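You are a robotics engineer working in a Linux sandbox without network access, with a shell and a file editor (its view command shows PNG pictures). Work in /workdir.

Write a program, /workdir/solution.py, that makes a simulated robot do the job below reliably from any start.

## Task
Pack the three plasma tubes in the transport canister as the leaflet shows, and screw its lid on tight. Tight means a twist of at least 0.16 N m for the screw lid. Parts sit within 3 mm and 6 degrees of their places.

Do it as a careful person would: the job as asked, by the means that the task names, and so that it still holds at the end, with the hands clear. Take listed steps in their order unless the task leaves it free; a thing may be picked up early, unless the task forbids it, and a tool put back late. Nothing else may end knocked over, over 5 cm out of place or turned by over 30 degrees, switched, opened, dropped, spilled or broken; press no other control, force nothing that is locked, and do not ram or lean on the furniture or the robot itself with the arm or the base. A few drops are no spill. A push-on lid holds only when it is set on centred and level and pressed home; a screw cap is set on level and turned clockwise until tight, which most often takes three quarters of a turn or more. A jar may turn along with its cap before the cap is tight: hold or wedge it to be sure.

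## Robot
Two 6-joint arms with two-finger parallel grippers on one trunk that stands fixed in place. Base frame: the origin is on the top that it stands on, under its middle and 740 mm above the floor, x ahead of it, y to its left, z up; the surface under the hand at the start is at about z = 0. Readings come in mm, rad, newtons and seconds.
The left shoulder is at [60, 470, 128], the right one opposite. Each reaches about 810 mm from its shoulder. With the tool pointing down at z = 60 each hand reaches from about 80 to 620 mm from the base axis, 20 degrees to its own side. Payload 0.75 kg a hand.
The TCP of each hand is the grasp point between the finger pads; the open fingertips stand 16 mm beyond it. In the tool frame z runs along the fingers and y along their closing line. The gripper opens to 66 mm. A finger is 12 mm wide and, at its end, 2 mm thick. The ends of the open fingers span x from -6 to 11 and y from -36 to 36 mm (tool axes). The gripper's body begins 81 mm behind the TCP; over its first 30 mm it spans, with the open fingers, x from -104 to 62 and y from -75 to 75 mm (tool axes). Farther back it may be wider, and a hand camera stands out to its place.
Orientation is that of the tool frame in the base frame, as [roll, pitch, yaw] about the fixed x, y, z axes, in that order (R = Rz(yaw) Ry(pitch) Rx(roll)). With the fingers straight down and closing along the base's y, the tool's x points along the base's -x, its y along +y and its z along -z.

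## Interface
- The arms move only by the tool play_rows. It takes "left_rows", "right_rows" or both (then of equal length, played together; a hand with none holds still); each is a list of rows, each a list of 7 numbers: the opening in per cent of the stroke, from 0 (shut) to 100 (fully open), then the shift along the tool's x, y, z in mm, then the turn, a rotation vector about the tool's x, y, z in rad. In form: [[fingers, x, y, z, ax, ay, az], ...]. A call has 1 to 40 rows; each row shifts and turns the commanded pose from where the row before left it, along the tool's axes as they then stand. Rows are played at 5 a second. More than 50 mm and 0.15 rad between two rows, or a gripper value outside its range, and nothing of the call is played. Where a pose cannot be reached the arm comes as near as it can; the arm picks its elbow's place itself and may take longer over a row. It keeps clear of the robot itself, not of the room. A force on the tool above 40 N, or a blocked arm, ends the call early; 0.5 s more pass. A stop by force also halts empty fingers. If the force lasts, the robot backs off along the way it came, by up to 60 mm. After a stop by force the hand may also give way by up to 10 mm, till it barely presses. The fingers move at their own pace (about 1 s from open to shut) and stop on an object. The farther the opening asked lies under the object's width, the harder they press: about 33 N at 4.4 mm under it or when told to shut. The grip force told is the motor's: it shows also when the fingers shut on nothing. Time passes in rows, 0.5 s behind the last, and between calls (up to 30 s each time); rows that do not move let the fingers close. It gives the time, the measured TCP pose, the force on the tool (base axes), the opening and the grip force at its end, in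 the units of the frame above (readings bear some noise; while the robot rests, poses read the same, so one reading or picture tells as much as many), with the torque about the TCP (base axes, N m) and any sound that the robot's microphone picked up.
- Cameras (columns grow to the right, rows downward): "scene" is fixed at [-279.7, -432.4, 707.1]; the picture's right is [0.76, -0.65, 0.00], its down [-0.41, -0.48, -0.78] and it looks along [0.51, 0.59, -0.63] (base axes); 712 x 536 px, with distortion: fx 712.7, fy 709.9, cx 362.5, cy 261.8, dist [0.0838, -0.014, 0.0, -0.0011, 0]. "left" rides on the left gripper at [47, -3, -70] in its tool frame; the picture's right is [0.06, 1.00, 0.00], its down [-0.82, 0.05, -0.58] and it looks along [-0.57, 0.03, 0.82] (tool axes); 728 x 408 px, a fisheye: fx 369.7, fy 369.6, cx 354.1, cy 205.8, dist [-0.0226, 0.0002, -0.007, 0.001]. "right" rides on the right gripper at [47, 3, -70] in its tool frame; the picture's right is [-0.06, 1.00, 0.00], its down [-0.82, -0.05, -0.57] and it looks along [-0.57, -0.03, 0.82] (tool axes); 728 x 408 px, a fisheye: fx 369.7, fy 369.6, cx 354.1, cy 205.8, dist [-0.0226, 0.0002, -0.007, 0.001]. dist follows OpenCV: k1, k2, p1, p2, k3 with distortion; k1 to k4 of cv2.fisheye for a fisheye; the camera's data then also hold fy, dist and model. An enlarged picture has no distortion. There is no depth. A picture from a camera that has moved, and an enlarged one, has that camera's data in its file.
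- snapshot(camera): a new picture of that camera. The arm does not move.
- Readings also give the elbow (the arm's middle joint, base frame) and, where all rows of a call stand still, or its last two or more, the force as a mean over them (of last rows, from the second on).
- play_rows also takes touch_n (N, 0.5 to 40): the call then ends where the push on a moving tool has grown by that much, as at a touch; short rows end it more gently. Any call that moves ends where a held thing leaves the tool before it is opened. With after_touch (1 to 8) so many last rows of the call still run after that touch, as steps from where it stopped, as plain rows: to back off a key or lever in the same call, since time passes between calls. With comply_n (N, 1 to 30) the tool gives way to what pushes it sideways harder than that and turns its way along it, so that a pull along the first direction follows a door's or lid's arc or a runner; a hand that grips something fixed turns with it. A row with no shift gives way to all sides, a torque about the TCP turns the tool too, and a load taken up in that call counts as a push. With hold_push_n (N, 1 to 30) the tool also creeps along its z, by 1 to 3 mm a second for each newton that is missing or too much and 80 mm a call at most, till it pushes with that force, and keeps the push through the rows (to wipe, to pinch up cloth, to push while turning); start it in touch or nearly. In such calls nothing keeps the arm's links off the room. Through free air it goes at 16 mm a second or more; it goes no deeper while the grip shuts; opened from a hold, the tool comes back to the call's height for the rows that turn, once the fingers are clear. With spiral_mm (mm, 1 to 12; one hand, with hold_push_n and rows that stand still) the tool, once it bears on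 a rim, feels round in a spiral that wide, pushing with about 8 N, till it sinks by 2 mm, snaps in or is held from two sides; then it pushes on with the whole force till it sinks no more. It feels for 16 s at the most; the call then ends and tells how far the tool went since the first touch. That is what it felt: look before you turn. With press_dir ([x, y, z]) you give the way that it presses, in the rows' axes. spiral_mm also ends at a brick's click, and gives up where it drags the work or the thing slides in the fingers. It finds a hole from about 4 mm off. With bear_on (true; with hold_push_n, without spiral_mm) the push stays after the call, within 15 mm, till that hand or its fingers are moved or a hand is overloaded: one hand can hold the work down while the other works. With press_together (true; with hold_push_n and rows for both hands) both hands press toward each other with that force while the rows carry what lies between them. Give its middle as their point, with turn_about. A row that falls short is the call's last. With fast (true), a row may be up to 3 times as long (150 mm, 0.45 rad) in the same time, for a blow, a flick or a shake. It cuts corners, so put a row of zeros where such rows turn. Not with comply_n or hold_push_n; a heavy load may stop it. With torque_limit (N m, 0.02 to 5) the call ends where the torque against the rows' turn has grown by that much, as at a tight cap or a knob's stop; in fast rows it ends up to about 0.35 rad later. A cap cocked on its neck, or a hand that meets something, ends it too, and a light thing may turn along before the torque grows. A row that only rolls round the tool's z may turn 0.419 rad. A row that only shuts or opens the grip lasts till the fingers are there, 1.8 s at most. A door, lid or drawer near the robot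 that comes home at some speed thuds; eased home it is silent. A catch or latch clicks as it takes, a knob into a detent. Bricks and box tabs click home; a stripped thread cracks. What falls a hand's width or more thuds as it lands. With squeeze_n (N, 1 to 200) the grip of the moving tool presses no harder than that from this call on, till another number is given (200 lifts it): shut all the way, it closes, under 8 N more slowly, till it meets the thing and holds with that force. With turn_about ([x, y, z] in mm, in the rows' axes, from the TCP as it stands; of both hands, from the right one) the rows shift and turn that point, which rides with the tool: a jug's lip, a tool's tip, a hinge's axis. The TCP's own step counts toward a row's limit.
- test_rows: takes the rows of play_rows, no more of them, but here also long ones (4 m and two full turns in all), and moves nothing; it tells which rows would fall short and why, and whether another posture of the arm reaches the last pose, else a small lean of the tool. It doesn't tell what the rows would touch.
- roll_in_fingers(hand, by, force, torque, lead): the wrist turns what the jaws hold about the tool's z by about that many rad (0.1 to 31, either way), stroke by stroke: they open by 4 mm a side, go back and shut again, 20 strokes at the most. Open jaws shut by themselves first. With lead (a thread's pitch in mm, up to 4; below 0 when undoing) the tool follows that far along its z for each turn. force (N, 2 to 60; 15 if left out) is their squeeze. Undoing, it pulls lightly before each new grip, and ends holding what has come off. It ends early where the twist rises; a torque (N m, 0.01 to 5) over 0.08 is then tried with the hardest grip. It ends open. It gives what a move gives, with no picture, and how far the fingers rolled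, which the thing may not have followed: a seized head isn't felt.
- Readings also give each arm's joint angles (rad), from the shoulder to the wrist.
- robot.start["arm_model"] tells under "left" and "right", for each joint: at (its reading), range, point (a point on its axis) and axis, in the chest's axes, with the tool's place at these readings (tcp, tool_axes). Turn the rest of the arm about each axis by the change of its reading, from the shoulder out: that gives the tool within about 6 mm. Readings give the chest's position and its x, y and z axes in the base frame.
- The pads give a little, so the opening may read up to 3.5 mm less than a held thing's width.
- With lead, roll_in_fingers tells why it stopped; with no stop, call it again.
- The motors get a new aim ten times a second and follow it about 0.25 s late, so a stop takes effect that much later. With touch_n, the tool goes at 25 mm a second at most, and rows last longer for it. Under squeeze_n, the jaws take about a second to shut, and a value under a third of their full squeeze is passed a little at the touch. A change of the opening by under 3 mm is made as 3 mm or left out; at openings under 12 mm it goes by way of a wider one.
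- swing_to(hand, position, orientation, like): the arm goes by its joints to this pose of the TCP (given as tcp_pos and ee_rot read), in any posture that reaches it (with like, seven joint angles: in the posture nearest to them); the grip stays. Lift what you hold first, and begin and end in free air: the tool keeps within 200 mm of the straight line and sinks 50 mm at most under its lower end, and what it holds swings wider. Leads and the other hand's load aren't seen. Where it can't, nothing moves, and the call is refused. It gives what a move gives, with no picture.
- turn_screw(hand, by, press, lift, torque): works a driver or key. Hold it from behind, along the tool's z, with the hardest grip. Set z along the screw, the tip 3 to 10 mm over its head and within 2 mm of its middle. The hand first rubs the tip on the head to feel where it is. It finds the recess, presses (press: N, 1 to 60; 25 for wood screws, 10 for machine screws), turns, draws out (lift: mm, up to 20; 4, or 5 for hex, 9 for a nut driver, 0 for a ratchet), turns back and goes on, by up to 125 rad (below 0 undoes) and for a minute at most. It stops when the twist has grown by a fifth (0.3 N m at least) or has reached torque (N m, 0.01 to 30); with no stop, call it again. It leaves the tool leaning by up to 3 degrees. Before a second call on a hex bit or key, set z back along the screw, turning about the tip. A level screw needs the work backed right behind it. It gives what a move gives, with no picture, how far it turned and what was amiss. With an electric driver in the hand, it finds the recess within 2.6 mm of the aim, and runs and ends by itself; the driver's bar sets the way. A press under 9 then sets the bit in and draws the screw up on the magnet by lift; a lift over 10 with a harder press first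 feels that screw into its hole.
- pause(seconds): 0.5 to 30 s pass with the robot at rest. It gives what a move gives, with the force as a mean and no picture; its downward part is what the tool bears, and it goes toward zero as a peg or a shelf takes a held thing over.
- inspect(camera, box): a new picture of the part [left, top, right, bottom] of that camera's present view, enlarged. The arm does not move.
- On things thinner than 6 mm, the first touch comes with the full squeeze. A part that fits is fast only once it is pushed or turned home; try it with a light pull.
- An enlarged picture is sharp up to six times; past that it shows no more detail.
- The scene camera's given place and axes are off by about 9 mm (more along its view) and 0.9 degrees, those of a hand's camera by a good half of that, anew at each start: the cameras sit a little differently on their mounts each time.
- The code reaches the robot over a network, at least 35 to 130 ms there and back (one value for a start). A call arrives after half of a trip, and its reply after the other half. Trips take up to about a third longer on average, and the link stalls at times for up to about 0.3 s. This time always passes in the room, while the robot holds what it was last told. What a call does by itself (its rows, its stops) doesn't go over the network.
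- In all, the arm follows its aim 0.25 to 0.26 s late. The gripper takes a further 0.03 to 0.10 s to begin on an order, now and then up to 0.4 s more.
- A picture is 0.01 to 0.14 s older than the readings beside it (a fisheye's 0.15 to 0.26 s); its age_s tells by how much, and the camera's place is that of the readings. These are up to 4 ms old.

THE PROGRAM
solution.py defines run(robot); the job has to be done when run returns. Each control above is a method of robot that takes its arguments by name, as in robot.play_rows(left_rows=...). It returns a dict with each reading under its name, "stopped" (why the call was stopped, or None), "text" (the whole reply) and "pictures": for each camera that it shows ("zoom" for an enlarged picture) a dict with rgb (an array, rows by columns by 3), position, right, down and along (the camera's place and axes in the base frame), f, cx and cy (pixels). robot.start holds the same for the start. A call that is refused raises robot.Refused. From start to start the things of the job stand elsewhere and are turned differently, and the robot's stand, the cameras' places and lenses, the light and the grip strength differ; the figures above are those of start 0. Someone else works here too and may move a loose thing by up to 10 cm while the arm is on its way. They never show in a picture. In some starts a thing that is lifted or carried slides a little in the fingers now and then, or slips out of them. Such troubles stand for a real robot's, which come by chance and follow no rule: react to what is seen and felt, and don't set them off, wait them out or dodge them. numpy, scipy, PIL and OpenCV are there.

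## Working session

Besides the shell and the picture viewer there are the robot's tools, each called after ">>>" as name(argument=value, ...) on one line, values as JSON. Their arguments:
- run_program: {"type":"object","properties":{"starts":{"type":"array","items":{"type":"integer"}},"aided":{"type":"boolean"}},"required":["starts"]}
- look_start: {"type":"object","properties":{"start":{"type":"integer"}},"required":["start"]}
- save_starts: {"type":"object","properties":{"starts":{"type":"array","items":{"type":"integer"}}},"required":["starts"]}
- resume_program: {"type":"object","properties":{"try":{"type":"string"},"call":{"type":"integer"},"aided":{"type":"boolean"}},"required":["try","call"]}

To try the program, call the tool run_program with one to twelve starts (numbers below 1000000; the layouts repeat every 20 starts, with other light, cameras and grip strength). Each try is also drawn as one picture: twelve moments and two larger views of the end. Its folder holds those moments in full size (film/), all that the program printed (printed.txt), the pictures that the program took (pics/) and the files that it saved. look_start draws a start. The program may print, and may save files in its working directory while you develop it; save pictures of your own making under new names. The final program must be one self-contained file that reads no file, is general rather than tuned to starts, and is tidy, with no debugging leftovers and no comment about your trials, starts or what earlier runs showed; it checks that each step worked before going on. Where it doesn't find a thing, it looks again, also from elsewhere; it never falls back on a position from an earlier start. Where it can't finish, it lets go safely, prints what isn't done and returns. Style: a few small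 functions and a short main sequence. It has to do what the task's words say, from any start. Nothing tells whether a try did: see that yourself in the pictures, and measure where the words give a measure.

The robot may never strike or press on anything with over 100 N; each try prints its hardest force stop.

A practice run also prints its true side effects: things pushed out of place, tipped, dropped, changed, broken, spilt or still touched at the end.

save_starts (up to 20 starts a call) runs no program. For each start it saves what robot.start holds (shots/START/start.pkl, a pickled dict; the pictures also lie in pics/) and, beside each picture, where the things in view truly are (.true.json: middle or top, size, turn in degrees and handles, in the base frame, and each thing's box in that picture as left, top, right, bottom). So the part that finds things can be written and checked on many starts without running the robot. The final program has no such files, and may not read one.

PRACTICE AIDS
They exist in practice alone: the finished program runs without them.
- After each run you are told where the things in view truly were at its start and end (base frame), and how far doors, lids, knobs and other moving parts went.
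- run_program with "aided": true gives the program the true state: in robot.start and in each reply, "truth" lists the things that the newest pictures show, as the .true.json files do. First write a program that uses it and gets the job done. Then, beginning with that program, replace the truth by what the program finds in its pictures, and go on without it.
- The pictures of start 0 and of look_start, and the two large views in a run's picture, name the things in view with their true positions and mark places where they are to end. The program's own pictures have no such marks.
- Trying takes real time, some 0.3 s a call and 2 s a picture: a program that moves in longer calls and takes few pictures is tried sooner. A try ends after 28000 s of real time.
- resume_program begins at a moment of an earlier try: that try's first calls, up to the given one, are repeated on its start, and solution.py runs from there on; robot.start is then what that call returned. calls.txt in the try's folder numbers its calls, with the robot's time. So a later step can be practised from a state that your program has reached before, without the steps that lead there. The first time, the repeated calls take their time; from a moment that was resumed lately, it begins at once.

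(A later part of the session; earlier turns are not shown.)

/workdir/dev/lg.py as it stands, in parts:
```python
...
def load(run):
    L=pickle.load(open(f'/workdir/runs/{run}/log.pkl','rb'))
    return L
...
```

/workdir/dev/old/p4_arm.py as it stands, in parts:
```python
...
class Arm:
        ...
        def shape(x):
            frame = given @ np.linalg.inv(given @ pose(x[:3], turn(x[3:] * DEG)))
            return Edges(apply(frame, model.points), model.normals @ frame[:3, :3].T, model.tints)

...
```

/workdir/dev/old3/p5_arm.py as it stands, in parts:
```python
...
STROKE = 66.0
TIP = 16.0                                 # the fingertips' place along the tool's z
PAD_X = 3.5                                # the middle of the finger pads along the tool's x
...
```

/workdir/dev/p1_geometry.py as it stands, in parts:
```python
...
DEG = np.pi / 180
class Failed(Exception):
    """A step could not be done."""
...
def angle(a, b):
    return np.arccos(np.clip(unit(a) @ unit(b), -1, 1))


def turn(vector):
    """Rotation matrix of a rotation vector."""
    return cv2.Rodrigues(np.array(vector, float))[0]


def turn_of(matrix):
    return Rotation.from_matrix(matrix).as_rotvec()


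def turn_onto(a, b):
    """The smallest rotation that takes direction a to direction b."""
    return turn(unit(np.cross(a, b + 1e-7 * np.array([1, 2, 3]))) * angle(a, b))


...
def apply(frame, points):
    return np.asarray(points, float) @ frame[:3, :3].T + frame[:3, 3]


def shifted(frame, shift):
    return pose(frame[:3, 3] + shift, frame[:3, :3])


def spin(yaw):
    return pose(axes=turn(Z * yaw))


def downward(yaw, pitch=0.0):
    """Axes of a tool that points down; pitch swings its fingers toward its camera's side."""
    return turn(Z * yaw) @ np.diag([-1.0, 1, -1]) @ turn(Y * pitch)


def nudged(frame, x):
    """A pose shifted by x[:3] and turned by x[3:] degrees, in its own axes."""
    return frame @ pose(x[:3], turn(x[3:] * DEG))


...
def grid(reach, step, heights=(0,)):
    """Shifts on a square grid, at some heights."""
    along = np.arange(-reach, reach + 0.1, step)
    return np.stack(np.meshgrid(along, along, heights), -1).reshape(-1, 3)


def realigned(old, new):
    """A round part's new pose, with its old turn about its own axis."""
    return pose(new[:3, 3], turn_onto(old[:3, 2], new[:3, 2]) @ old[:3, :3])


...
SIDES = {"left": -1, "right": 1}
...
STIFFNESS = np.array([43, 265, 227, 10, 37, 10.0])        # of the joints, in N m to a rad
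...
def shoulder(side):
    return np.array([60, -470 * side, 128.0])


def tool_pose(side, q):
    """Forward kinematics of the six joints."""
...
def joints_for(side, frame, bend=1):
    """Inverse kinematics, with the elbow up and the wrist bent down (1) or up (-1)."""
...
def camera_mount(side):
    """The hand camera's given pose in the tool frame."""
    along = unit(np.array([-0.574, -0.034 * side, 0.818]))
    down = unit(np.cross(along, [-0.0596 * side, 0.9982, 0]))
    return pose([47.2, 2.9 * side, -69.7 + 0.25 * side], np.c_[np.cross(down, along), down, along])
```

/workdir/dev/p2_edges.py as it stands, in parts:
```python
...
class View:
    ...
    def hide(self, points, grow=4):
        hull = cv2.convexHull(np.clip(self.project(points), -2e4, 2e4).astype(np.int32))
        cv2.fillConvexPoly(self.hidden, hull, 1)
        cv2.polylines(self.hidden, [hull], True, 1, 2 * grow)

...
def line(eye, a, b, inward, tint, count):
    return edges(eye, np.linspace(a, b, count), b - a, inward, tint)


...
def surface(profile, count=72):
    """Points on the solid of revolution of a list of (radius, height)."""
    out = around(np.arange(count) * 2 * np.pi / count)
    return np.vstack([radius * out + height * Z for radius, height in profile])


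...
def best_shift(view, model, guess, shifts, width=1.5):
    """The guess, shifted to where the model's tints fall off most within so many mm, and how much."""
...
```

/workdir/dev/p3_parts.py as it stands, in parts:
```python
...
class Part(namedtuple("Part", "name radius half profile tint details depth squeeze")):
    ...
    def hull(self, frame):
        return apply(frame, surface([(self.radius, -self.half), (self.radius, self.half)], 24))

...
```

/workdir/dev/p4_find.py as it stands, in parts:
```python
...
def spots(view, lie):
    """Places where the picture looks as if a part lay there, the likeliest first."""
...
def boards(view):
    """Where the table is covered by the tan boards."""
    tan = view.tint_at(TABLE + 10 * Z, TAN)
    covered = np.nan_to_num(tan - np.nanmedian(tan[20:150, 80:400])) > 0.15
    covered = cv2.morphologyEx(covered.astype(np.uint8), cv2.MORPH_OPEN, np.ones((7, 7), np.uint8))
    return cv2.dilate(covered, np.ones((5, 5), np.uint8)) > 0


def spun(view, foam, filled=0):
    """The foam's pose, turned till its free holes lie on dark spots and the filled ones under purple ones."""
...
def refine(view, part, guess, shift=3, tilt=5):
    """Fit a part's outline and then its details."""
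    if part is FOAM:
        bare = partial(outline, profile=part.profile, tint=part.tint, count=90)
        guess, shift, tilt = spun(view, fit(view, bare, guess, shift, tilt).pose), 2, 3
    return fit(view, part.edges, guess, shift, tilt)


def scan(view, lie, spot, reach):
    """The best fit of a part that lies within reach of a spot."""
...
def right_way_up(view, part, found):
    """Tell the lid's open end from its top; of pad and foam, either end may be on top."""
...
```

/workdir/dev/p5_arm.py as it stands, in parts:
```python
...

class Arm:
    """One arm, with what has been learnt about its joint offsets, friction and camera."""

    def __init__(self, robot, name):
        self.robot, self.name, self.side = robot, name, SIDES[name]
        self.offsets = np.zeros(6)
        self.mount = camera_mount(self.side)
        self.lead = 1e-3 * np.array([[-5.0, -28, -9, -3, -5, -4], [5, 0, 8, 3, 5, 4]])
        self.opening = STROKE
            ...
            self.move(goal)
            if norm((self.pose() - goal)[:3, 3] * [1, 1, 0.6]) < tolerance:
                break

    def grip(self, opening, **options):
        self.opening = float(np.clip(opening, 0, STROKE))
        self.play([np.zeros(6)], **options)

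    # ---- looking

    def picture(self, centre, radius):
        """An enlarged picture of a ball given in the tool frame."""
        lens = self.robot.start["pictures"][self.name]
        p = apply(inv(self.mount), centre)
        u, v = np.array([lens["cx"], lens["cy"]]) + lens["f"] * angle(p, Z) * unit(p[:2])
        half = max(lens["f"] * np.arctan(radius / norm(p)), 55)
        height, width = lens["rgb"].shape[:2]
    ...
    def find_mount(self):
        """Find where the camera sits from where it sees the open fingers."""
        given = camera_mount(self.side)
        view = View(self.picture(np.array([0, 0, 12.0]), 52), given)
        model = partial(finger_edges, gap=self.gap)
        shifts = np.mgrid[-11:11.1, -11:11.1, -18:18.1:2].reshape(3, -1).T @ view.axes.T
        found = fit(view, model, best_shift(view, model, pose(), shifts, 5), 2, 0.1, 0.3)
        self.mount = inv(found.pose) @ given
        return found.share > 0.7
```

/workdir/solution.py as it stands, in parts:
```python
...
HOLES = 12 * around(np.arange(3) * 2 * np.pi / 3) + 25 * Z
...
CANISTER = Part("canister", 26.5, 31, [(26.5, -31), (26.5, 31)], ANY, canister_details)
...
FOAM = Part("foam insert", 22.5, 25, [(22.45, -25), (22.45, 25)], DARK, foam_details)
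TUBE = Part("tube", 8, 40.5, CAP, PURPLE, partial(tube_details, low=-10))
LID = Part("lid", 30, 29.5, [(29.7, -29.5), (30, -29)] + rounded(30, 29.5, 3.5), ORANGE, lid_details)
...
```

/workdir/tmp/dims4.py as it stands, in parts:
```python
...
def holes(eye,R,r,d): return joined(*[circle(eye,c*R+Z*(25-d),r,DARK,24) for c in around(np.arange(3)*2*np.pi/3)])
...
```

```bash
cd /workdir && python3 - <<'E'
p='/workdir/dev/p5_arm.py'; s=open(p).read()
i=s.index('class Arm:')
s=s[:i]+'''def loft(*sections):
    """Points that fill a body given by its sections: z, the least and most x, the least and most y."""
    slices = [row for a, b in zip(sections, sections[1:]) for row in np.linspace(a, b, abs(a[0] - b[0]) // 8 + 2)]
    return np.array([[x, y, z] for z, x0, x1, y0, y1 in slices
                     for x in np.linspace(x0, x1, int(x1 - x0) // 10 + 2)
                     for y in np.linspace(y0, y1, int(y1 - y0) // 12 + 2)])


FINGER = loft((16, -1, 9, 0, 3), (-10, -10, 14, 2, 14), (-50, -28, 28, 0, 26), (-81, -28, 28, 0, 26))
BODY = np.vstack([loft((-81, -30, 30, -75, 75), (-100, -30, 30, -75, 75)),
                  loft((-95, -102, -30, -21, 21), (-116, -111, -30, -21, 21), (-134, -73, -70, -21, 21)),
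                  loft((-66, 40, 56, -18, 18), (-82, 30, 68, -18, 18), (-100, 30, 60, -18, 18))])


def hand_points(gap):
    finger = FINGER + Y * gap / 2
    return np.vstack([finger, finger * [1, -1, 1], BODY])


def holding(part, pitch=0.0):
    """A part's pose in the tool frame: gripped from its top, or across its middle (a tube: its cap) at a pitch."""
    axes = downward(0, pitch).T
    if pitch == 0:
        return pose([PAD_X, 0, TIP - part.depth + part.half], axes)
    return pose(np.array([PAD_X, 0, TIP - 0.5 * part.radius]) - axes[:, 2] * part.patch, axes)


class Arm:
    """One arm with its load, and what has been learnt about its joint offsets, friction and camera."""

    def __init__(self, robot, name):
        self.robot, self.name, self.side = robot, name, SIDES[name]
        self.offsets = np.zeros(6)
        self.mount = camera_mount(self.side)
        self.lead = 1e-3 * np.array([[-5.0, -28, -9, -3, -5, -4], [5, 0, 8, 3, 5, 4]])
        self.opening = STROKE
        self.load = self.held = None
        self.note(robot.start)
        self.aim = self.q.copy()

    def note(self, reply):
        axes = Rotation.from_euler("xyz", reply[self.name + "_ee_rot"]).as_matrix()
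        self.bend = 1 if reply[self.name + "_joint angles"][5] > 0 else -1
        self.q = joints_for(self.side, pose(reply[self.name + "_tcp_pos"], axes), self.bend)
        self.gap = reply[self.name + "_finger_gap"]
        self.torque = reply[self.name + "_wrist_torque"][2]

    def pose(self, q=None):
        return tool_pose(self.side, (self.q if q is None else q) + self.offsets)

    def joints(self, frame, bend=None):
        return joints_for(self.side, frame, bend or self.bend) - self.offsets

    def heading(self, place):
        """The direction from the shoulder to a place."""
        return np.arctan2(*(place - shoulder(self.side))[1::-1])

    def load_pose(self):
        return self.pose() @ self.held

    # ---- moving

    def play(self, rows, **options):
        """Play rows, then rest. Fails if something stops them or the load is lost."""
        rows = [[100 * self.opening / STROKE, *map(float, row)] for row in [*rows, np.zeros(6)]]
        for first in range(0, len(rows), 40):
            reply = self.robot.play_rows(**{self.name + "_rows": rows[first:first + 40]}, **options)
            self.note(reply)
            if reply["stopped"]:
                self.aim = self.q.copy()
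                self.note(self.robot.pause(seconds=2))
            if self.load and self.gap < self.load.part.radius:
                lost, self.load = self.load, None
                raise Failed(f"the {lost.part.name} is not in the fingers")
            if reply["stopped"]:
                raise Failed(f"the {self.name} arm was stopped")

    def rows_to(self, aim):
        """Rows that take the commanded joints to these values."""
        change = inv(tool_pose(self.side, self.aim)) @ tool_pose(self.side, aim)
        count = int(max(norm(change[:3, 3]) / 45, norm(turn_of(change[:3, :3])) / 0.135)) + 1
        frames = [tool_pose(self.side, q) for q in np.linspace(self.aim, aim, count + 1)]
        self.aim = aim
        steps = [inv(a) @ b for a, b in zip(frames, frames[1:])]
        return [[*step[:3, 3], *turn_of(step[:3, :3])] for step in steps]

    def drive(self, path, free=True):
        """Go through joint values, leading each joint's command by what its friction takes."""
        rows, last, way = [], self.q.copy(), np.zeros(6, int)
        for q in path:
            moving = np.abs(q - last) > 0.001
            way = np.where(moving, np.sign(q - last), way).astype(int)
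            last = np.where(moving, q, last)
            rows += self.rows_to(np.where(moving, q + np.where(way > 0, self.lead[1], self.lead[0]), self.aim))
        self.play(rows)
        for joint in np.flatnonzero(way * free):
            end = int(way[joint] > 0)
            change = 0.6 * np.clip(self.aim[joint] - self.q[joint] - self.lead[end, joint], -0.03, 0.03)
            self.lead[end, joint] += change
            self.lead[1 - end, joint] += 0.5 * change * (joint != 1)

    def sweep(self, goal):
        """Go straight to joint values. Rows cannot lead through a straight wrist, so that bit is swung."""
        start = self.q.copy()
        if start[4] * goal[4] < 0:
            near, far = (start + (goal - start) * np.clip((bent - start[4]) / (goal[4] - start[4]), 0, 1)
                         for bent in (0.3 * self.bend, -0.3 * self.bend))
            self.sweep(near)
            frame = tool_pose(self.side, far)
            self.note(self.robot.swing_to(hand=self.name, position=frame[:3, 3].tolist(),
                                          orientation=Rotation.from_matrix(frame[:3, :3]).as_euler("xyz").tolist(),
                                          like=np.insert(far, 2, 0).tolist()))
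            start = self.aim = far
        self.drive(np.linspace(start, goal, int(np.abs((goal - start) * [2, 2, 2, 1, 1, 1]).max() / 0.12) + 2)[1:])

    def move(self, goal, step=25.0, free=True):
        """Go to a pose in a straight line. It is not free if the hand may touch something."""
        start = self.pose()
        swing, shift = turn_of(start[:3, :3].T @ goal[:3, :3]), goal[:3, 3] - start[:3, 3]
        count = int(max(norm(shift) / step, norm(swing) / 0.1)) + 1
        self.drive([self.joints(pose(start[:3, 3] + t * shift, start[:3, :3] @ turn(t * swing)))
                    for t in np.arange(1, count + 1) / count], free)

    def settle(self, goal, tolerance=0.7):
        """Move to a pose and correct what the soft joints leave."""
        for _ in range(4):
            self.move(goal)
            if norm((self.pose() - goal)[:3, 3] * [1, 1, 0.6]) < tolerance:
                break

    def press(self, frames, force):
        """Go through poses while pushing down: the soft joints are aimed beyond them by what gives the force."""
        levers = np.array([(self.pose(self.q + dq) - self.pose())[2, 3] for dq in 1e-5 * np.eye(6)]) / 1e-2
        extra, lead = -force * levers / STIFFNESS, self.lead.mean(0)
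        if force:
            lead[1:3] = np.where(extra > 0, self.lead[1], self.lead[0])[1:3]
        self.play([row for frame in frames for row in self.rows_to(self.joints(frame) + lead + extra)])

    def relax(self):
        self.press([self.pose()], 0)

    def roll(self, by):
        """Roll the wrist alone, clockwise for a tool that points down, and wait for it."""
        self.play(self.rows_to(self.aim + self.side * by * np.eye(6)[5]) + [np.zeros(6)] * 3)

    def grip(self, squeeze):
        self.opening = 0.0
        self.play([], squeeze_n=squeeze)

    def open(self, opening=STROKE):
        self.load, self.opening = None, opening
        if abs(self.gap - opening) > 2:
            self.play([])

''' + s[s.index('    # ---- looking'):]
s=s.replace("best_shift(view, model, pose(), shifts, 5), 2, 0.1, 0.3)","best_shift(view, model, pose(), shifts, 0.8)[0], 2, 0.1, 0.3)")
s=s.replace('''        self.mount = inv(found.pose) @ given
        return found.share > 0.7
''','''        if found.share < 0.7:
            raise Failed(f"the {self.name} camera does not see its fingers")
        self.mount = inv(found.pose) @ given

    def calibrate(self, sightings):
        """Find the joint offsets that make sightings (joints, canister in the tool frame) agree; gives its pose."""
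        def unknowns(x):
            return x[:6] * DEG, nudged(pose(Z * TIP), np.r_[0, 0, 0, x[9:]]) @ pose(-Z * TIP)

        def misfit(x):
            offsets, twist = unknowns(x)
            seen = np.array([tool_pose(self.side, q + offsets) @ twist @ held for q, held in sightings])
            return np.r_[x[:6] / [1, 0.7, 0.7, 3, 2.5, 1.5], (x[8] - CANISTER.half) / 1.5, x[9:] / 0.4,
                         (seen[:, :3, 3] - x[6:9]).ravel() / 0.4, seen[:, :2, 2].ravel() / (0.2 * DEG)]
        best = least_squares(misfit, np.zeros(12))
        if np.abs(best.fun[10:]).max() > 6:
            raise Failed("the views of the canister do not agree")
        self.offsets, twist = unknowns(best.x)
        return pose(best.x[6:9]), twist
''')
open(p,'w').write(s)
E
cat > dev/p6_bench.py <<'E'
# ---------------------------------------------------------------- the bench: what lies where, and room to move

Solid = namedtuple("Solid", "pose radius half")
Plan = namedtuple("Plan", "cost frames bend")
YAWS = np.arange(24) * np.pi / 12
SAFE_HEIGHT = 112.0                        # over everything on the table but the lid on the canister
BOARD_HEIGHT = 14.0
REACH = 525.0                              # from a shoulder, for a tool that points down over the canister


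def post(low, high, radius):
    low, high = np.array(low, float), np.array(high, float)
    return Solid(pose((low + high) / 2, turn_onto(Z, high - low)), radius, norm(high - low) / 2)


STAND = [post([0, 0, 0], [0, 0, 80], 46), post([-15, 0, 80], [-130, 0, 440], 24)]
STAND += [post([60, y, 0], [60, y, top], radius) for y in (470, -470) for radius, top in ((105, 22), (66, 175))]


def gap_to(solid, points):
    local = apply(inv(solid.pose), points)
    return np.maximum(norm(local[..., :2], axis=-1) - solid.radius, np.abs(local[..., 2]) - solid.half)


def gap_to_leaflet(points):
    """How far points are before the slope on which the leaflet can stand at the nearest."""
    return np.min(0.8 * (235 - points[:, 0]) + 0.6 * points[:, 2])


def in_reach(places, margin=0.0):
    """Whether both hands can work over the canister at these places, clear of the stand and the leaflet."""
    far = np.max([norm((places - shoulder(side))[..., :2], axis=-1) for side in (1, -1)], 0)
    return (far < REACH - margin) & (places[..., 0] > 100 + margin) & (places[..., 0] < 220 - margin)


class Thing:
    """A part of the job: the ways in which it may lie about, and its pose while that is known."""

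    def __init__(self, side, *lies):
        self.side, self.lies, self.part, self.pose = side, lies, lies[0].part, None

    @property
    def place(self):
        return self.pose[:3, 3]


class Bench:
    """The arms and the things on the table."""

    def __init__(self, robot):
        self.left, self.right = Arm(robot, "left"), Arm(robot, "right")
        self.canister, self.lid = Thing(1, LOOSE_CANISTER), Thing(1, LOOSE_LID)
        self.pad, self.foam = Thing(-1, LOOSE_PAD), Thing(-1, LOOSE_FOAM)
        self.tubes = [Thing(-1, TUBE_IN_RACK, FALLEN_TUBE) for _ in range(3)]
        self.things = [self.canister, *self.tubes, self.pad, self.foam, self.lid]
        self.rack, self.covered = [], np.zeros(TABLE.shape[:2], bool)
        self.contents, self.holes, self.working = [], None, None

    def arms(self, side):
        """Both arms, the one on that side first."""
        return [self.left, self.right][::-1 if side > 0 else 1]

    def solids(self, but=None):
        return [Solid(thing.pose, thing.part.radius, thing.part.half) for thing in self.things
                if thing.pose is not None and thing is not but] + self.rack + STAND

    # ---- room

    def floor(self, points):
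        """The height of the table or a board under points."""
        i, j = np.moveaxis(np.clip((points - TABLE[0, 0])[..., :2] / 2, 0, np.array(TABLE.shape[:2]) - 1), -1, 0)
        return BOARD_HEIGHT * self.covered[i.astype(int), j.astype(int)]

    def rate(self, arm, frames, bend, opening, but):
        """The cost of working in these poses: it grows near joint limits and near other things."""
        joints = np.array([arm.joints(frame, bend) for frame in frames])
        ease = min(map(slack, joints))
        if ease < 0 or np.abs(joints - joints[0]).max() > 1.5:
            return np.inf
        points = np.vstack([apply(frame, hand_points(opening)) for frame in frames])
        room = min(np.inf, *(gap_to(solid, points).min() for solid in self.solids(but)
                             if gap_to(solid, frames[0][:3, 3]) < 220))
        if min(room, points[:, 2].min()) < -1:
            return np.inf
        return (4 * np.exp(-room / 5) + min(np.exp(-(points[:, 2] - self.floor(points)).min() / 3), 4)
                + min(np.exp(-gap_to_leaflet(points) / 15), 4) + np.exp(-ease / 0.15)
                + 0.1 * np.abs(joints[0] - arm.q)[3:].sum() + (bend < 0))

    def choose(self, arm, options, opening, but=None):
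        """The cheapest of some options, each a list of poses that belong together."""
        return min((Plan(self.rate(arm, frames, bend, opening, but), frames, bend)
                    for frames in options for bend in (1, -1)), key=lambda plan: plan.cost)

    def free_place(self, thing, allowed):
        """The nearest of the allowed places where a thing can stand on the bare table."""
        room = 2 * cv2.distanceTransform((~self.covered).astype(np.uint8), cv2.DIST_L2, 5)
        for solid in self.solids(thing):
            room = np.minimum(room, gap_to(solid, TABLE + 20 * Z) - 25)
        cost = norm((TABLE - thing.place)[..., :2], axis=-1) + 10 * np.maximum(thing.part.size + 4 - room, 0)
        return TABLE[allowed][np.argmin(cost[allowed])]

    # ---- travelling

    def travel(self, arm, goal, bend=1):
        """Go to a pose by way of a height at which the hand and its load pass over everything."""
        points = np.vstack([hand_points(arm.gap)[::5]] + ([arm.load.part.hull(arm.held)] if arm.load else []))
        safe = max([SAFE_HEIGHT] + [solid.pose[2, 3] + solid.half + 10 for solid in self.solids()[:-len(STAND)]])
        routes = []
        for height in range(130, 330, 10):
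            ends = [shifted(frame, Z * max(height - frame[2, 3], 0)) for frame in (arm.pose(), goal)]
            path = np.linspace(arm.joints(ends[0]), arm.joints(ends[1], bend), 15)
            swept = np.vstack([apply(arm.pose(q), points) for q in path])
            room = min(swept[:, 2].min() - safe, gap_to_leaflet(swept), gap_to(STAND[1], swept).min() - 10)
            routes.append((min(room, 0) - height / 50, ends[0], path[-1]))
        _, above, joints = max(routes, key=lambda route: route[0])
        if norm(above - arm.pose()) > 1:
            arm.move(above)
        arm.sweep(joints)
        if norm((goal - arm.pose())[:3, 3]) > 5:
            arm.move(goal)

    def park(self, arm):
        goal = pose([190, -380 * arm.side, 240], downward(0))
        if norm(goal - arm.pose()) > 30:
            self.travel(arm, goal)

    def go(self, arm, goal, bend=1):
        """Travel, with the other arm out of the way."""
        self.park(self.arms(-arm.side)[0])
        self.travel(arm, goal, bend)

    def go_best(self, arm, options, opening, purpose, but=None):
        """Go to the first pose of the best option, and give all its poses."""
        plan = self.choose(arm, options, opening, but)
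        if plan.cost == np.inf:
            raise Failed(f"the {arm.name} hand has no room to {purpose}")
        self.go(arm, plan.frames[0], plan.bend)
        return plan.frames

    # ---- looking

    def look(self, arm, centre, radius, but=None):
        """A view of a ball, without what the load, the canister's contents and nearer things hide of it."""
        view = arm.look(centre, radius)
        for frame, radius, half in self.solids(but):
            if norm(frame[:3, 3] - view.eye) < norm(centre - view.eye):
                view.hide(apply(frame, surface([(radius, -half), (radius, half)], 24)))
        if arm.load:
            view.hide(arm.load.part.hull(arm.load_pose()))
        if but is self.canister and self.contents and but.pose is not None:
            view.hide(apply(but.pose, surface(self.contents, 24)))
        return view

    def track(self, arm, thing, reach=20):
        """Look at a thing that is about where it was, and note its pose. Fails if it is not there."""
        view = self.look(arm, thing.place, thing.part.size + reach, thing)
        guess, _ = best_shift(view, thing.part.edges, thing.pose, grid(reach, 1.5, (-4, 0, 4)))
        found = right_way_up(view, thing.part, refine(view, thing.part, guess))
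        if found.share < 0.55 or found.visible < 0.35:
            thing.pose = None
            raise Failed(f"the {thing.part.name} is not where it was")
        thing.pose = realigned(thing.pose, found.pose)
        return view

    def examine(self, arm, thing, lie, spot, yaws, reach=24):
        """Take a closer look at a spot, and note the thing's pose if it lies there."""
        options = [[viewpoint(spot, yaw, pitch)] for yaw in yaws for pitch in (0, -0.3)]
        plan = self.choose(arm, options, STROKE)
        if plan.cost < np.inf:
            self.go(arm, plan.frames[0], plan.bend)
            found = scan(self.look(arm, spot, lie.part.size + reach, thing), lie, spot, reach)
            height = apply(found.pose, lie.part.patch * Z)[2]
            if found.share > 0.62 and found.visible > 0.5 and abs(height - lie.height) < 0.7 * reach:
                thing.part, thing.pose = lie.part, found.pose

    def overview(self, arm, vantage):
        x, y, yaw, pitch = vantage
        self.go(arm, pose([x, -y * arm.side, 250], downward(yaw * arm.side, pitch)))
        return arm.look(np.array([150, -0.8 * y * arm.side, 0]), 330)

    def hide_known(self, view):
        for frame, radius, half in self.solids():
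            view.hide(apply(frame, surface([(radius + 3, -half), (radius + 3, half)], 24)), 1)

    def find(self, things, arms=None, reach=24):
        """Search the table with an empty hand, from one vantage point after the other."""
        for number, vantage in enumerate(VANTAGES):
            for arm in [arm for arm in arms or self.arms(things[0].side) if not arm.load]:
                if all(thing.pose is not None for thing in things):
                    return
                arm.open()
                view = self.overview(arm, vantage)
                for thing, lie in [(thing, lie) for thing in things for lie in thing.lies]:
                    self.hide_known(view)
                    for spot in spots(view, lie)[:2 + number] if thing.pose is None else []:
                        yaws = arm.heading(spot) + arm.side * (-0.6, 0.6, -1.8, 1.8)[number] + np.array([-0.6, 0, 0.6])
                        if thing.pose is None:
                            self.examine(arm, thing, lie, spot, yaws, reach)
        missing = [thing.part.name for thing in things if thing.pose is None]
        if missing:
            raise Failed("not found: " + ", ".join(missing))


VANTAGES = [(80, 230, 0, -0.2), (110, 90, 0, -0.1), (190, 300, np.pi / 2, -0.3), (200, 150, 0, 0.15)]


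def viewpoint(place, yaw, pitch, height=150):
    """A pose of the tool from which its camera sees a place well."""
    axes = downward(yaw, pitch)
    start = place + 30 * axes[:, 0]
    return pose(start + axes[:, 2] * (max(height, place[2] + 75) - start[2]) / axes[2, 2], axes)


E
cat > dev/p7_handle.py <<'E'
# ---------------------------------------------------------------- getting ready

def retry(step, *arguments, times=5):
    """Do a step; where it fails, say so and do it again from the state it left."""
    for _ in range(times - 1):
        try:
            return step(*arguments)
        except Failed as problem:
            print(f"{problem}; trying again")
    return step(*arguments)


def find_mount(bench, arm, vantages):
    x, y, yaw, pitch = next(vantages)
    bench.travel(arm, pose([x, -y * arm.side, 250], downward(yaw * arm.side, pitch)))
    arm.find_mount()


def calibrate(bench, arm):
    """Look at the canister from several sides and make the arm's model agree with what is seen."""
    canister, sightings = bench.canister, []
    canister.pose = None
    bench.find([canister], [arm], reach=56)
    for yaw, pitch in (0, -0.3), (-0.9, -0.3), (-1.5, 0), (0.9, -0.3), (0, -0.6), (0.5, 0), (-0.5, -0.55):
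        frame = viewpoint(canister.place + 10 * Z, arm.heading(canister.place) + arm.side * yaw, pitch, 140)
        if bench.rate(arm, [frame], 1, STROKE, None) < np.inf:
            bench.go(arm, frame)
            bench.track(arm, canister, 16 if sightings else 36)
            sightings.append((arm.q.copy(), inv(arm.pose()) @ canister.pose))
            canister.pose, twist = arm.calibrate(sightings)
    if len(sightings) < 3:
        raise Failed(f"the {arm.name} hand gets too few views of the canister")
    arm.mount = twist @ arm.mount


def survey(bench):
    """Calibrate both arms, and find the parts, the rack and the boards."""
    for arm in bench.left, bench.right:
        retry(find_mount, bench, arm, iter(VANTAGES), times=len(VANTAGES))
    for arm in bench.arms(1):
        retry(calibrate, bench, arm, times=4)
        bench.find([thing for thing in bench.things if thing.side == arm.side])
        view = bench.overview(arm, VANTAGES[0])
        bench.hide_known(view)
        bench.covered |= boards(view) & (TABLE[..., 1] * arm.side < 40)
    bench.rack = [post(tube.place * [1, 1, 0], tube.place * [1, 1, 0] + 38 * Z, 25)
                  for tube in bench.tubes if tube.part is RACKED_TUBE]


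# ---------------------------------------------------------------- picking up and putting down

def standoff(part, held):
    """The shift back along the fingers that brings their tips clear of a part."""
    return pose(-Z * (TIP + 8 - part.hull(held)[:, 2].min()))


def approach(part, frame, held):
    """The poses for gripping a part: to look from, to start from, to grip in and to lift to."""
    grip = frame @ inv(held)
    start = grip @ standoff(part, held)
    return [start @ pose([12, 0, -25]), start, grip, shifted(grip, 60 * Z)]


def grasp(bench, arm, thing, held, plan):
    """Go and look at a thing, and shut the fingers on it as planned."""
    part, before = thing.part, thing.pose
    arm.open(part.opening)
    bench.go(arm, plan.frames[0], plan.bend)
    bench.track(arm, thing)
    if angle(before[:3, 2], thing.pose[:3, 2]) > 12 * DEG or norm(before[:3, 3] - thing.place) > 15:
        raise Failed(f"the {part.name} lies differently")
    _, start, grip, _ = approach(part, realigned(plan.frames[2] @ held, thing.pose), held)
    arm.settle(start)
    arm.move(grip, 8, free=False)
    arm.grip(part.squeeze)
    if not 1.2 * part.radius < arm.gap < 2 * part.radius + 4:
        let_go(arm, part, held)
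        raise Failed(f"the fingers missed the {part.name}")


def let_go(arm, part, held):
    arm.open(part.opening)
    arm.move(arm.pose() @ standoff(part, held) @ pose(-5 * Z), 12, free=False)


def pry(arm):
    """Rock the lid just above its board, in case it sticks on the board's ring."""
    foot = arm.load_pose() @ pose(-LID.half * Z)
    hand = inv(foot) @ arm.pose()
    for tilt in (0, 0), (13, 0), (-13, 0), (0, 13), (0, -13), (0, 0):
        arm.move(shifted(nudged(foot, np.r_[0, 0, 0, tilt, 0]) @ hand, 8 * Z), free=False)


def take(bench, arm, thing, held, plan):
    """Grip a thing and lift it a little."""
    grasp(bench, arm, thing, held, plan)
    frame, arm.load, arm.held, thing.pose = thing.pose, thing, held, None
    if thing.part is LID and LID.foot(frame) > 5 and frame[2, 2] > 0.95:
        pry(arm)
    if thing.part is RACKED_TUBE:
        thing.part, thing.lies = TUBE, (FALLEN_TUBE,)
        arm.move(arm.pose() @ pose(-20 * Z), 6, free=False)
    arm.move(shifted(arm.pose(), 18 * Z), 8, free=False)


def check_load(arm):
    """See how the load sits in the fingers: it may have slid."""
    part, guess = arm.load.part, arm.load_pose()
    view = arm.look(guess[:3, 3], part.size + 10)
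    shifts = np.array([x * arm.pose()[:3, 0] - drop * Z for x in range(-6, 7) for drop in range(-3, 16)])
    found = refine(view, part, best_shift(view, part.edges, guess, shifts, 1)[0], 2, 6)
    if found.share > 0.5:
        arm.held = realigned(arm.held, inv(arm.pose()) @ found.pose)
    return found.share > 0.5


def ways_to_stand(part, place, held):
    """The options for putting a load on the table: upright, or on its side as a step toward that."""
    tilt = 0 if held[2, 2] < 0.3 else np.pi / 2 * np.sign(held[0, 2])
    axes = turn(-Y * tilt)
    frames = [pose(place, turn(Z * yaw) @ axes) for yaw in YAWS]
    frames = [shifted(frame, -part.foot(frame) * Z) @ inv(held) for frame in frames]
    return [[shifted(frame, 30 * Z), frame, frame @ standoff(part, held)] for frame in frames]


def put_down(bench, arm, place):
    """Set the load on the table and let go of it."""
    thing = arm.load
    check_load(arm)
    above, *_ = bench.go_best(arm, ways_to_stand(thing.part, place, arm.held), thing.part.opening, "put its load down")
    check_load(arm)
    arm.move(shifted(arm.pose(), -thing.part.foot(arm.load_pose()) * Z), 5, free=False)
    thing.pose = arm.load_pose()
    let_go(arm, thing.part, arm.held)


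def plan_grasp(bench, arms, thing, pitches, next_options):
    """The arm, hold and plan for the best grasp after which one of next_options(held) is possible."""
    best = None, None, Plan(np.inf, None, 1)
    for arm in arms:
        for pitch in pitches:
            held = holding(thing.part, pitch * DEG)
            options = [approach(thing.part, thing.pose @ spin(yaw), held) for yaw in YAWS]
            plan = bench.choose(arm, options, thing.part.opening, thing)
            if plan.cost < best[2].cost:
                cost = plan.cost + bench.choose(arm, next_options(held), thing.part.opening, thing).cost
                best = min(best, (arm, held, plan._replace(cost=cost + abs(pitch) / 40)), key=lambda way: way[2].cost)
        if best[0]:
            break
    return best


def spare_place(bench, thing):
    """A free place near a thing where its nearer arm can turn it over."""
    out = norm((TABLE - shoulder(-np.sign(thing.place[1])))[..., :2], axis=-1)
    return bench.free_place(thing, (out > 230) & (out < 420) & (TABLE[..., 0] > 70) & (TABLE[..., 0] < 230))


def turn_up(bench, thing):
    """Pick a thing up and set it down again, nearer to upright."""
    place = spare_place(bench, thing)
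    for pitches in (0, 30, -30, 45, -45, 60, -60), (120, -120, 135, -135, 150, -150):
        arm, held, plan = plan_grasp(bench, bench.arms(-thing.place[1]), thing, pitches,
                                     partial(ways_to_stand, thing.part, place))
        if arm:
            take(bench, arm, thing, held, plan)
            return put_down(bench, arm, place)
    raise Failed(f"no hand gets at the {thing.part.name}")


def fetch(bench, thing):
    """Get a thing into a hand so that it can go into or onto the canister; gives the arm."""
    for _ in range(4):
        for arm in bench.arms(1):
            if arm.load is thing:
                return arm
        bench.find([thing])
        pitches = (0, 30, -30, 45, -45, 60, -60) if thing.part is TUBE else (0,)
        arm, held, plan = plan_grasp(bench, bench.arms(-thing.place[1]), thing, pitches,
                                     partial(ways_in, bench, thing.part))
        if arm:
            take(bench, arm, thing, held, plan)
            return arm
        turn_up(bench, thing)
    raise Failed(f"the {thing.part.name} does not stay upright")


def ready_canister(bench):
    """Make sure that the canister's place is known and that both hands can work over it."""
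    canister = bench.canister
    bench.find([canister])
    if not in_reach(canister.place):
        goal = pose(bench.free_place(canister, in_reach(TABLE, 12)) + CANISTER.half * Z)
        held = holding(CANISTER)
        options = [approach(CANISTER, canister.pose @ spin(yaw), held) + [goal @ spin(yaw) @ inv(held)] for yaw in YAWS]
        plans = [(bench.choose(arm, options, STROKE, canister), arm) for arm in bench.arms(1) if not arm.load]
        plan, arm = min(plans, key=lambda pair: pair[0].cost)
        if plan.cost == np.inf:
            raise Failed("no hand can move the canister")
        take(bench, arm, canister, held, plan)
        arm.move(shifted(plan.frames[-1], 18 * Z), 10)
        check_load(arm)
        arm.move(shifted(arm.pose(), -CANISTER.foot(arm.load_pose()) * Z), 5, free=False)
        canister.pose = pose(arm.load_pose()[:3, 3])
        let_go(arm, CANISTER, held)


E
cat > dev/p8_pack.py <<'E'
# ---------------------------------------------------------------- packing

def home(bench, height, offset=np.zeros(3)):
    """A point at a height over the canister's foot, beside its axis by the offset."""
    return bench.canister.place + offset + (height - CANISTER.half) * Z


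def next_hole(bench):
    """The offset of the foam's next free hole from the canister's axis."""
    return apply(bench.holes, HOLES[sum(tube not in bench.things for tube in bench.tubes)]) * [1, 1, 0]


def entry(bench, part):
    """For a part: its offset from the canister's axis, and the height at which its foot enters."""
    if part.name == TUBE.name:
        return next_hole(bench), FOAM_HOME + FOAM.half
    return np.zeros(3), 2 * CANISTER.half


def ways_in(bench, part, held):
    """The options for bringing a load in: the poses to look at the canister from, and over the entry."""
    offset, height = entry(bench, part)
    yaws = YAWS
    if offset.any():                        # the fingers pass the other tubes if they close along the ring of holes
        yaws = np.arctan2(-offset[1], -offset[0]) + np.array([0, 0.2, -0.2, np.pi])
    options = []
    for yaw in yaws:
        frame = pose(home(bench, height + part.half, offset), turn(Z * yaw)) @ inv(held)
        back = frame @ pose(Z * (SAFE_HEIGHT + 2 - height) / frame[2, 2])
        options += [[back @ pose([10, side * (2 * part.radius + 45), 0]), frame] for side in (1, -1)]
    return options


def bring_over(bench, arm, options):
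    """Bring the load to just over its entry, by what the camera sees of it and of the canister."""
    part = arm.load.part
    _, frame = bench.go_best(arm, options, arm.gap, f"bring the {part.name} in", bench.canister)
    axes = turn_onto((frame @ arm.held)[:3, 2], Z) @ frame[:3, :3] @ arm.held[:3, :3]
    if not check_load(arm):
        raise Failed(f"the {part.name} is not seen in the fingers")
    view = bench.track(arm, bench.canister)
    bench.canister.pose = pose(bench.canister.place)
    if not in_reach(bench.canister.place, -8):
        raise Failed("the canister is out of reach")
    if part is TUBE:
        before = bench.holes
        see_holes(bench, arm)
        if angle(before[:3, 0], bench.holes[:3, 0]) > 20 * DEG:
            raise Failed("the foam's holes lie differently")
    offset, height = entry(bench, part)

    def at(foot):
        return pose(home(bench, foot + part.half, offset), axes) @ inv(arm.held)
    arm.move(at(max(part.foot(arm.load_pose()), SAFE_HEIGHT - 2)) if bench.contents[2:] else at(height + 30))
    arm.move(at(height + 15))
    arm.settle(at(height + 4))
    return at


def see_holes(bench, arm):
    """Find how the foam in the canister is turned."""
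    foam = shifted(bench.holes, home(bench, FOAM_HOME))
    view = bench.look(arm, home(bench, 75), 45, bench.canister._replace() if False else None)
    bench.holes = pose(axes=spun(view, foam, sum(tube not in bench.things for tube in bench.tubes))[:3, :3])


E
echo
```

```text
(no output)
```

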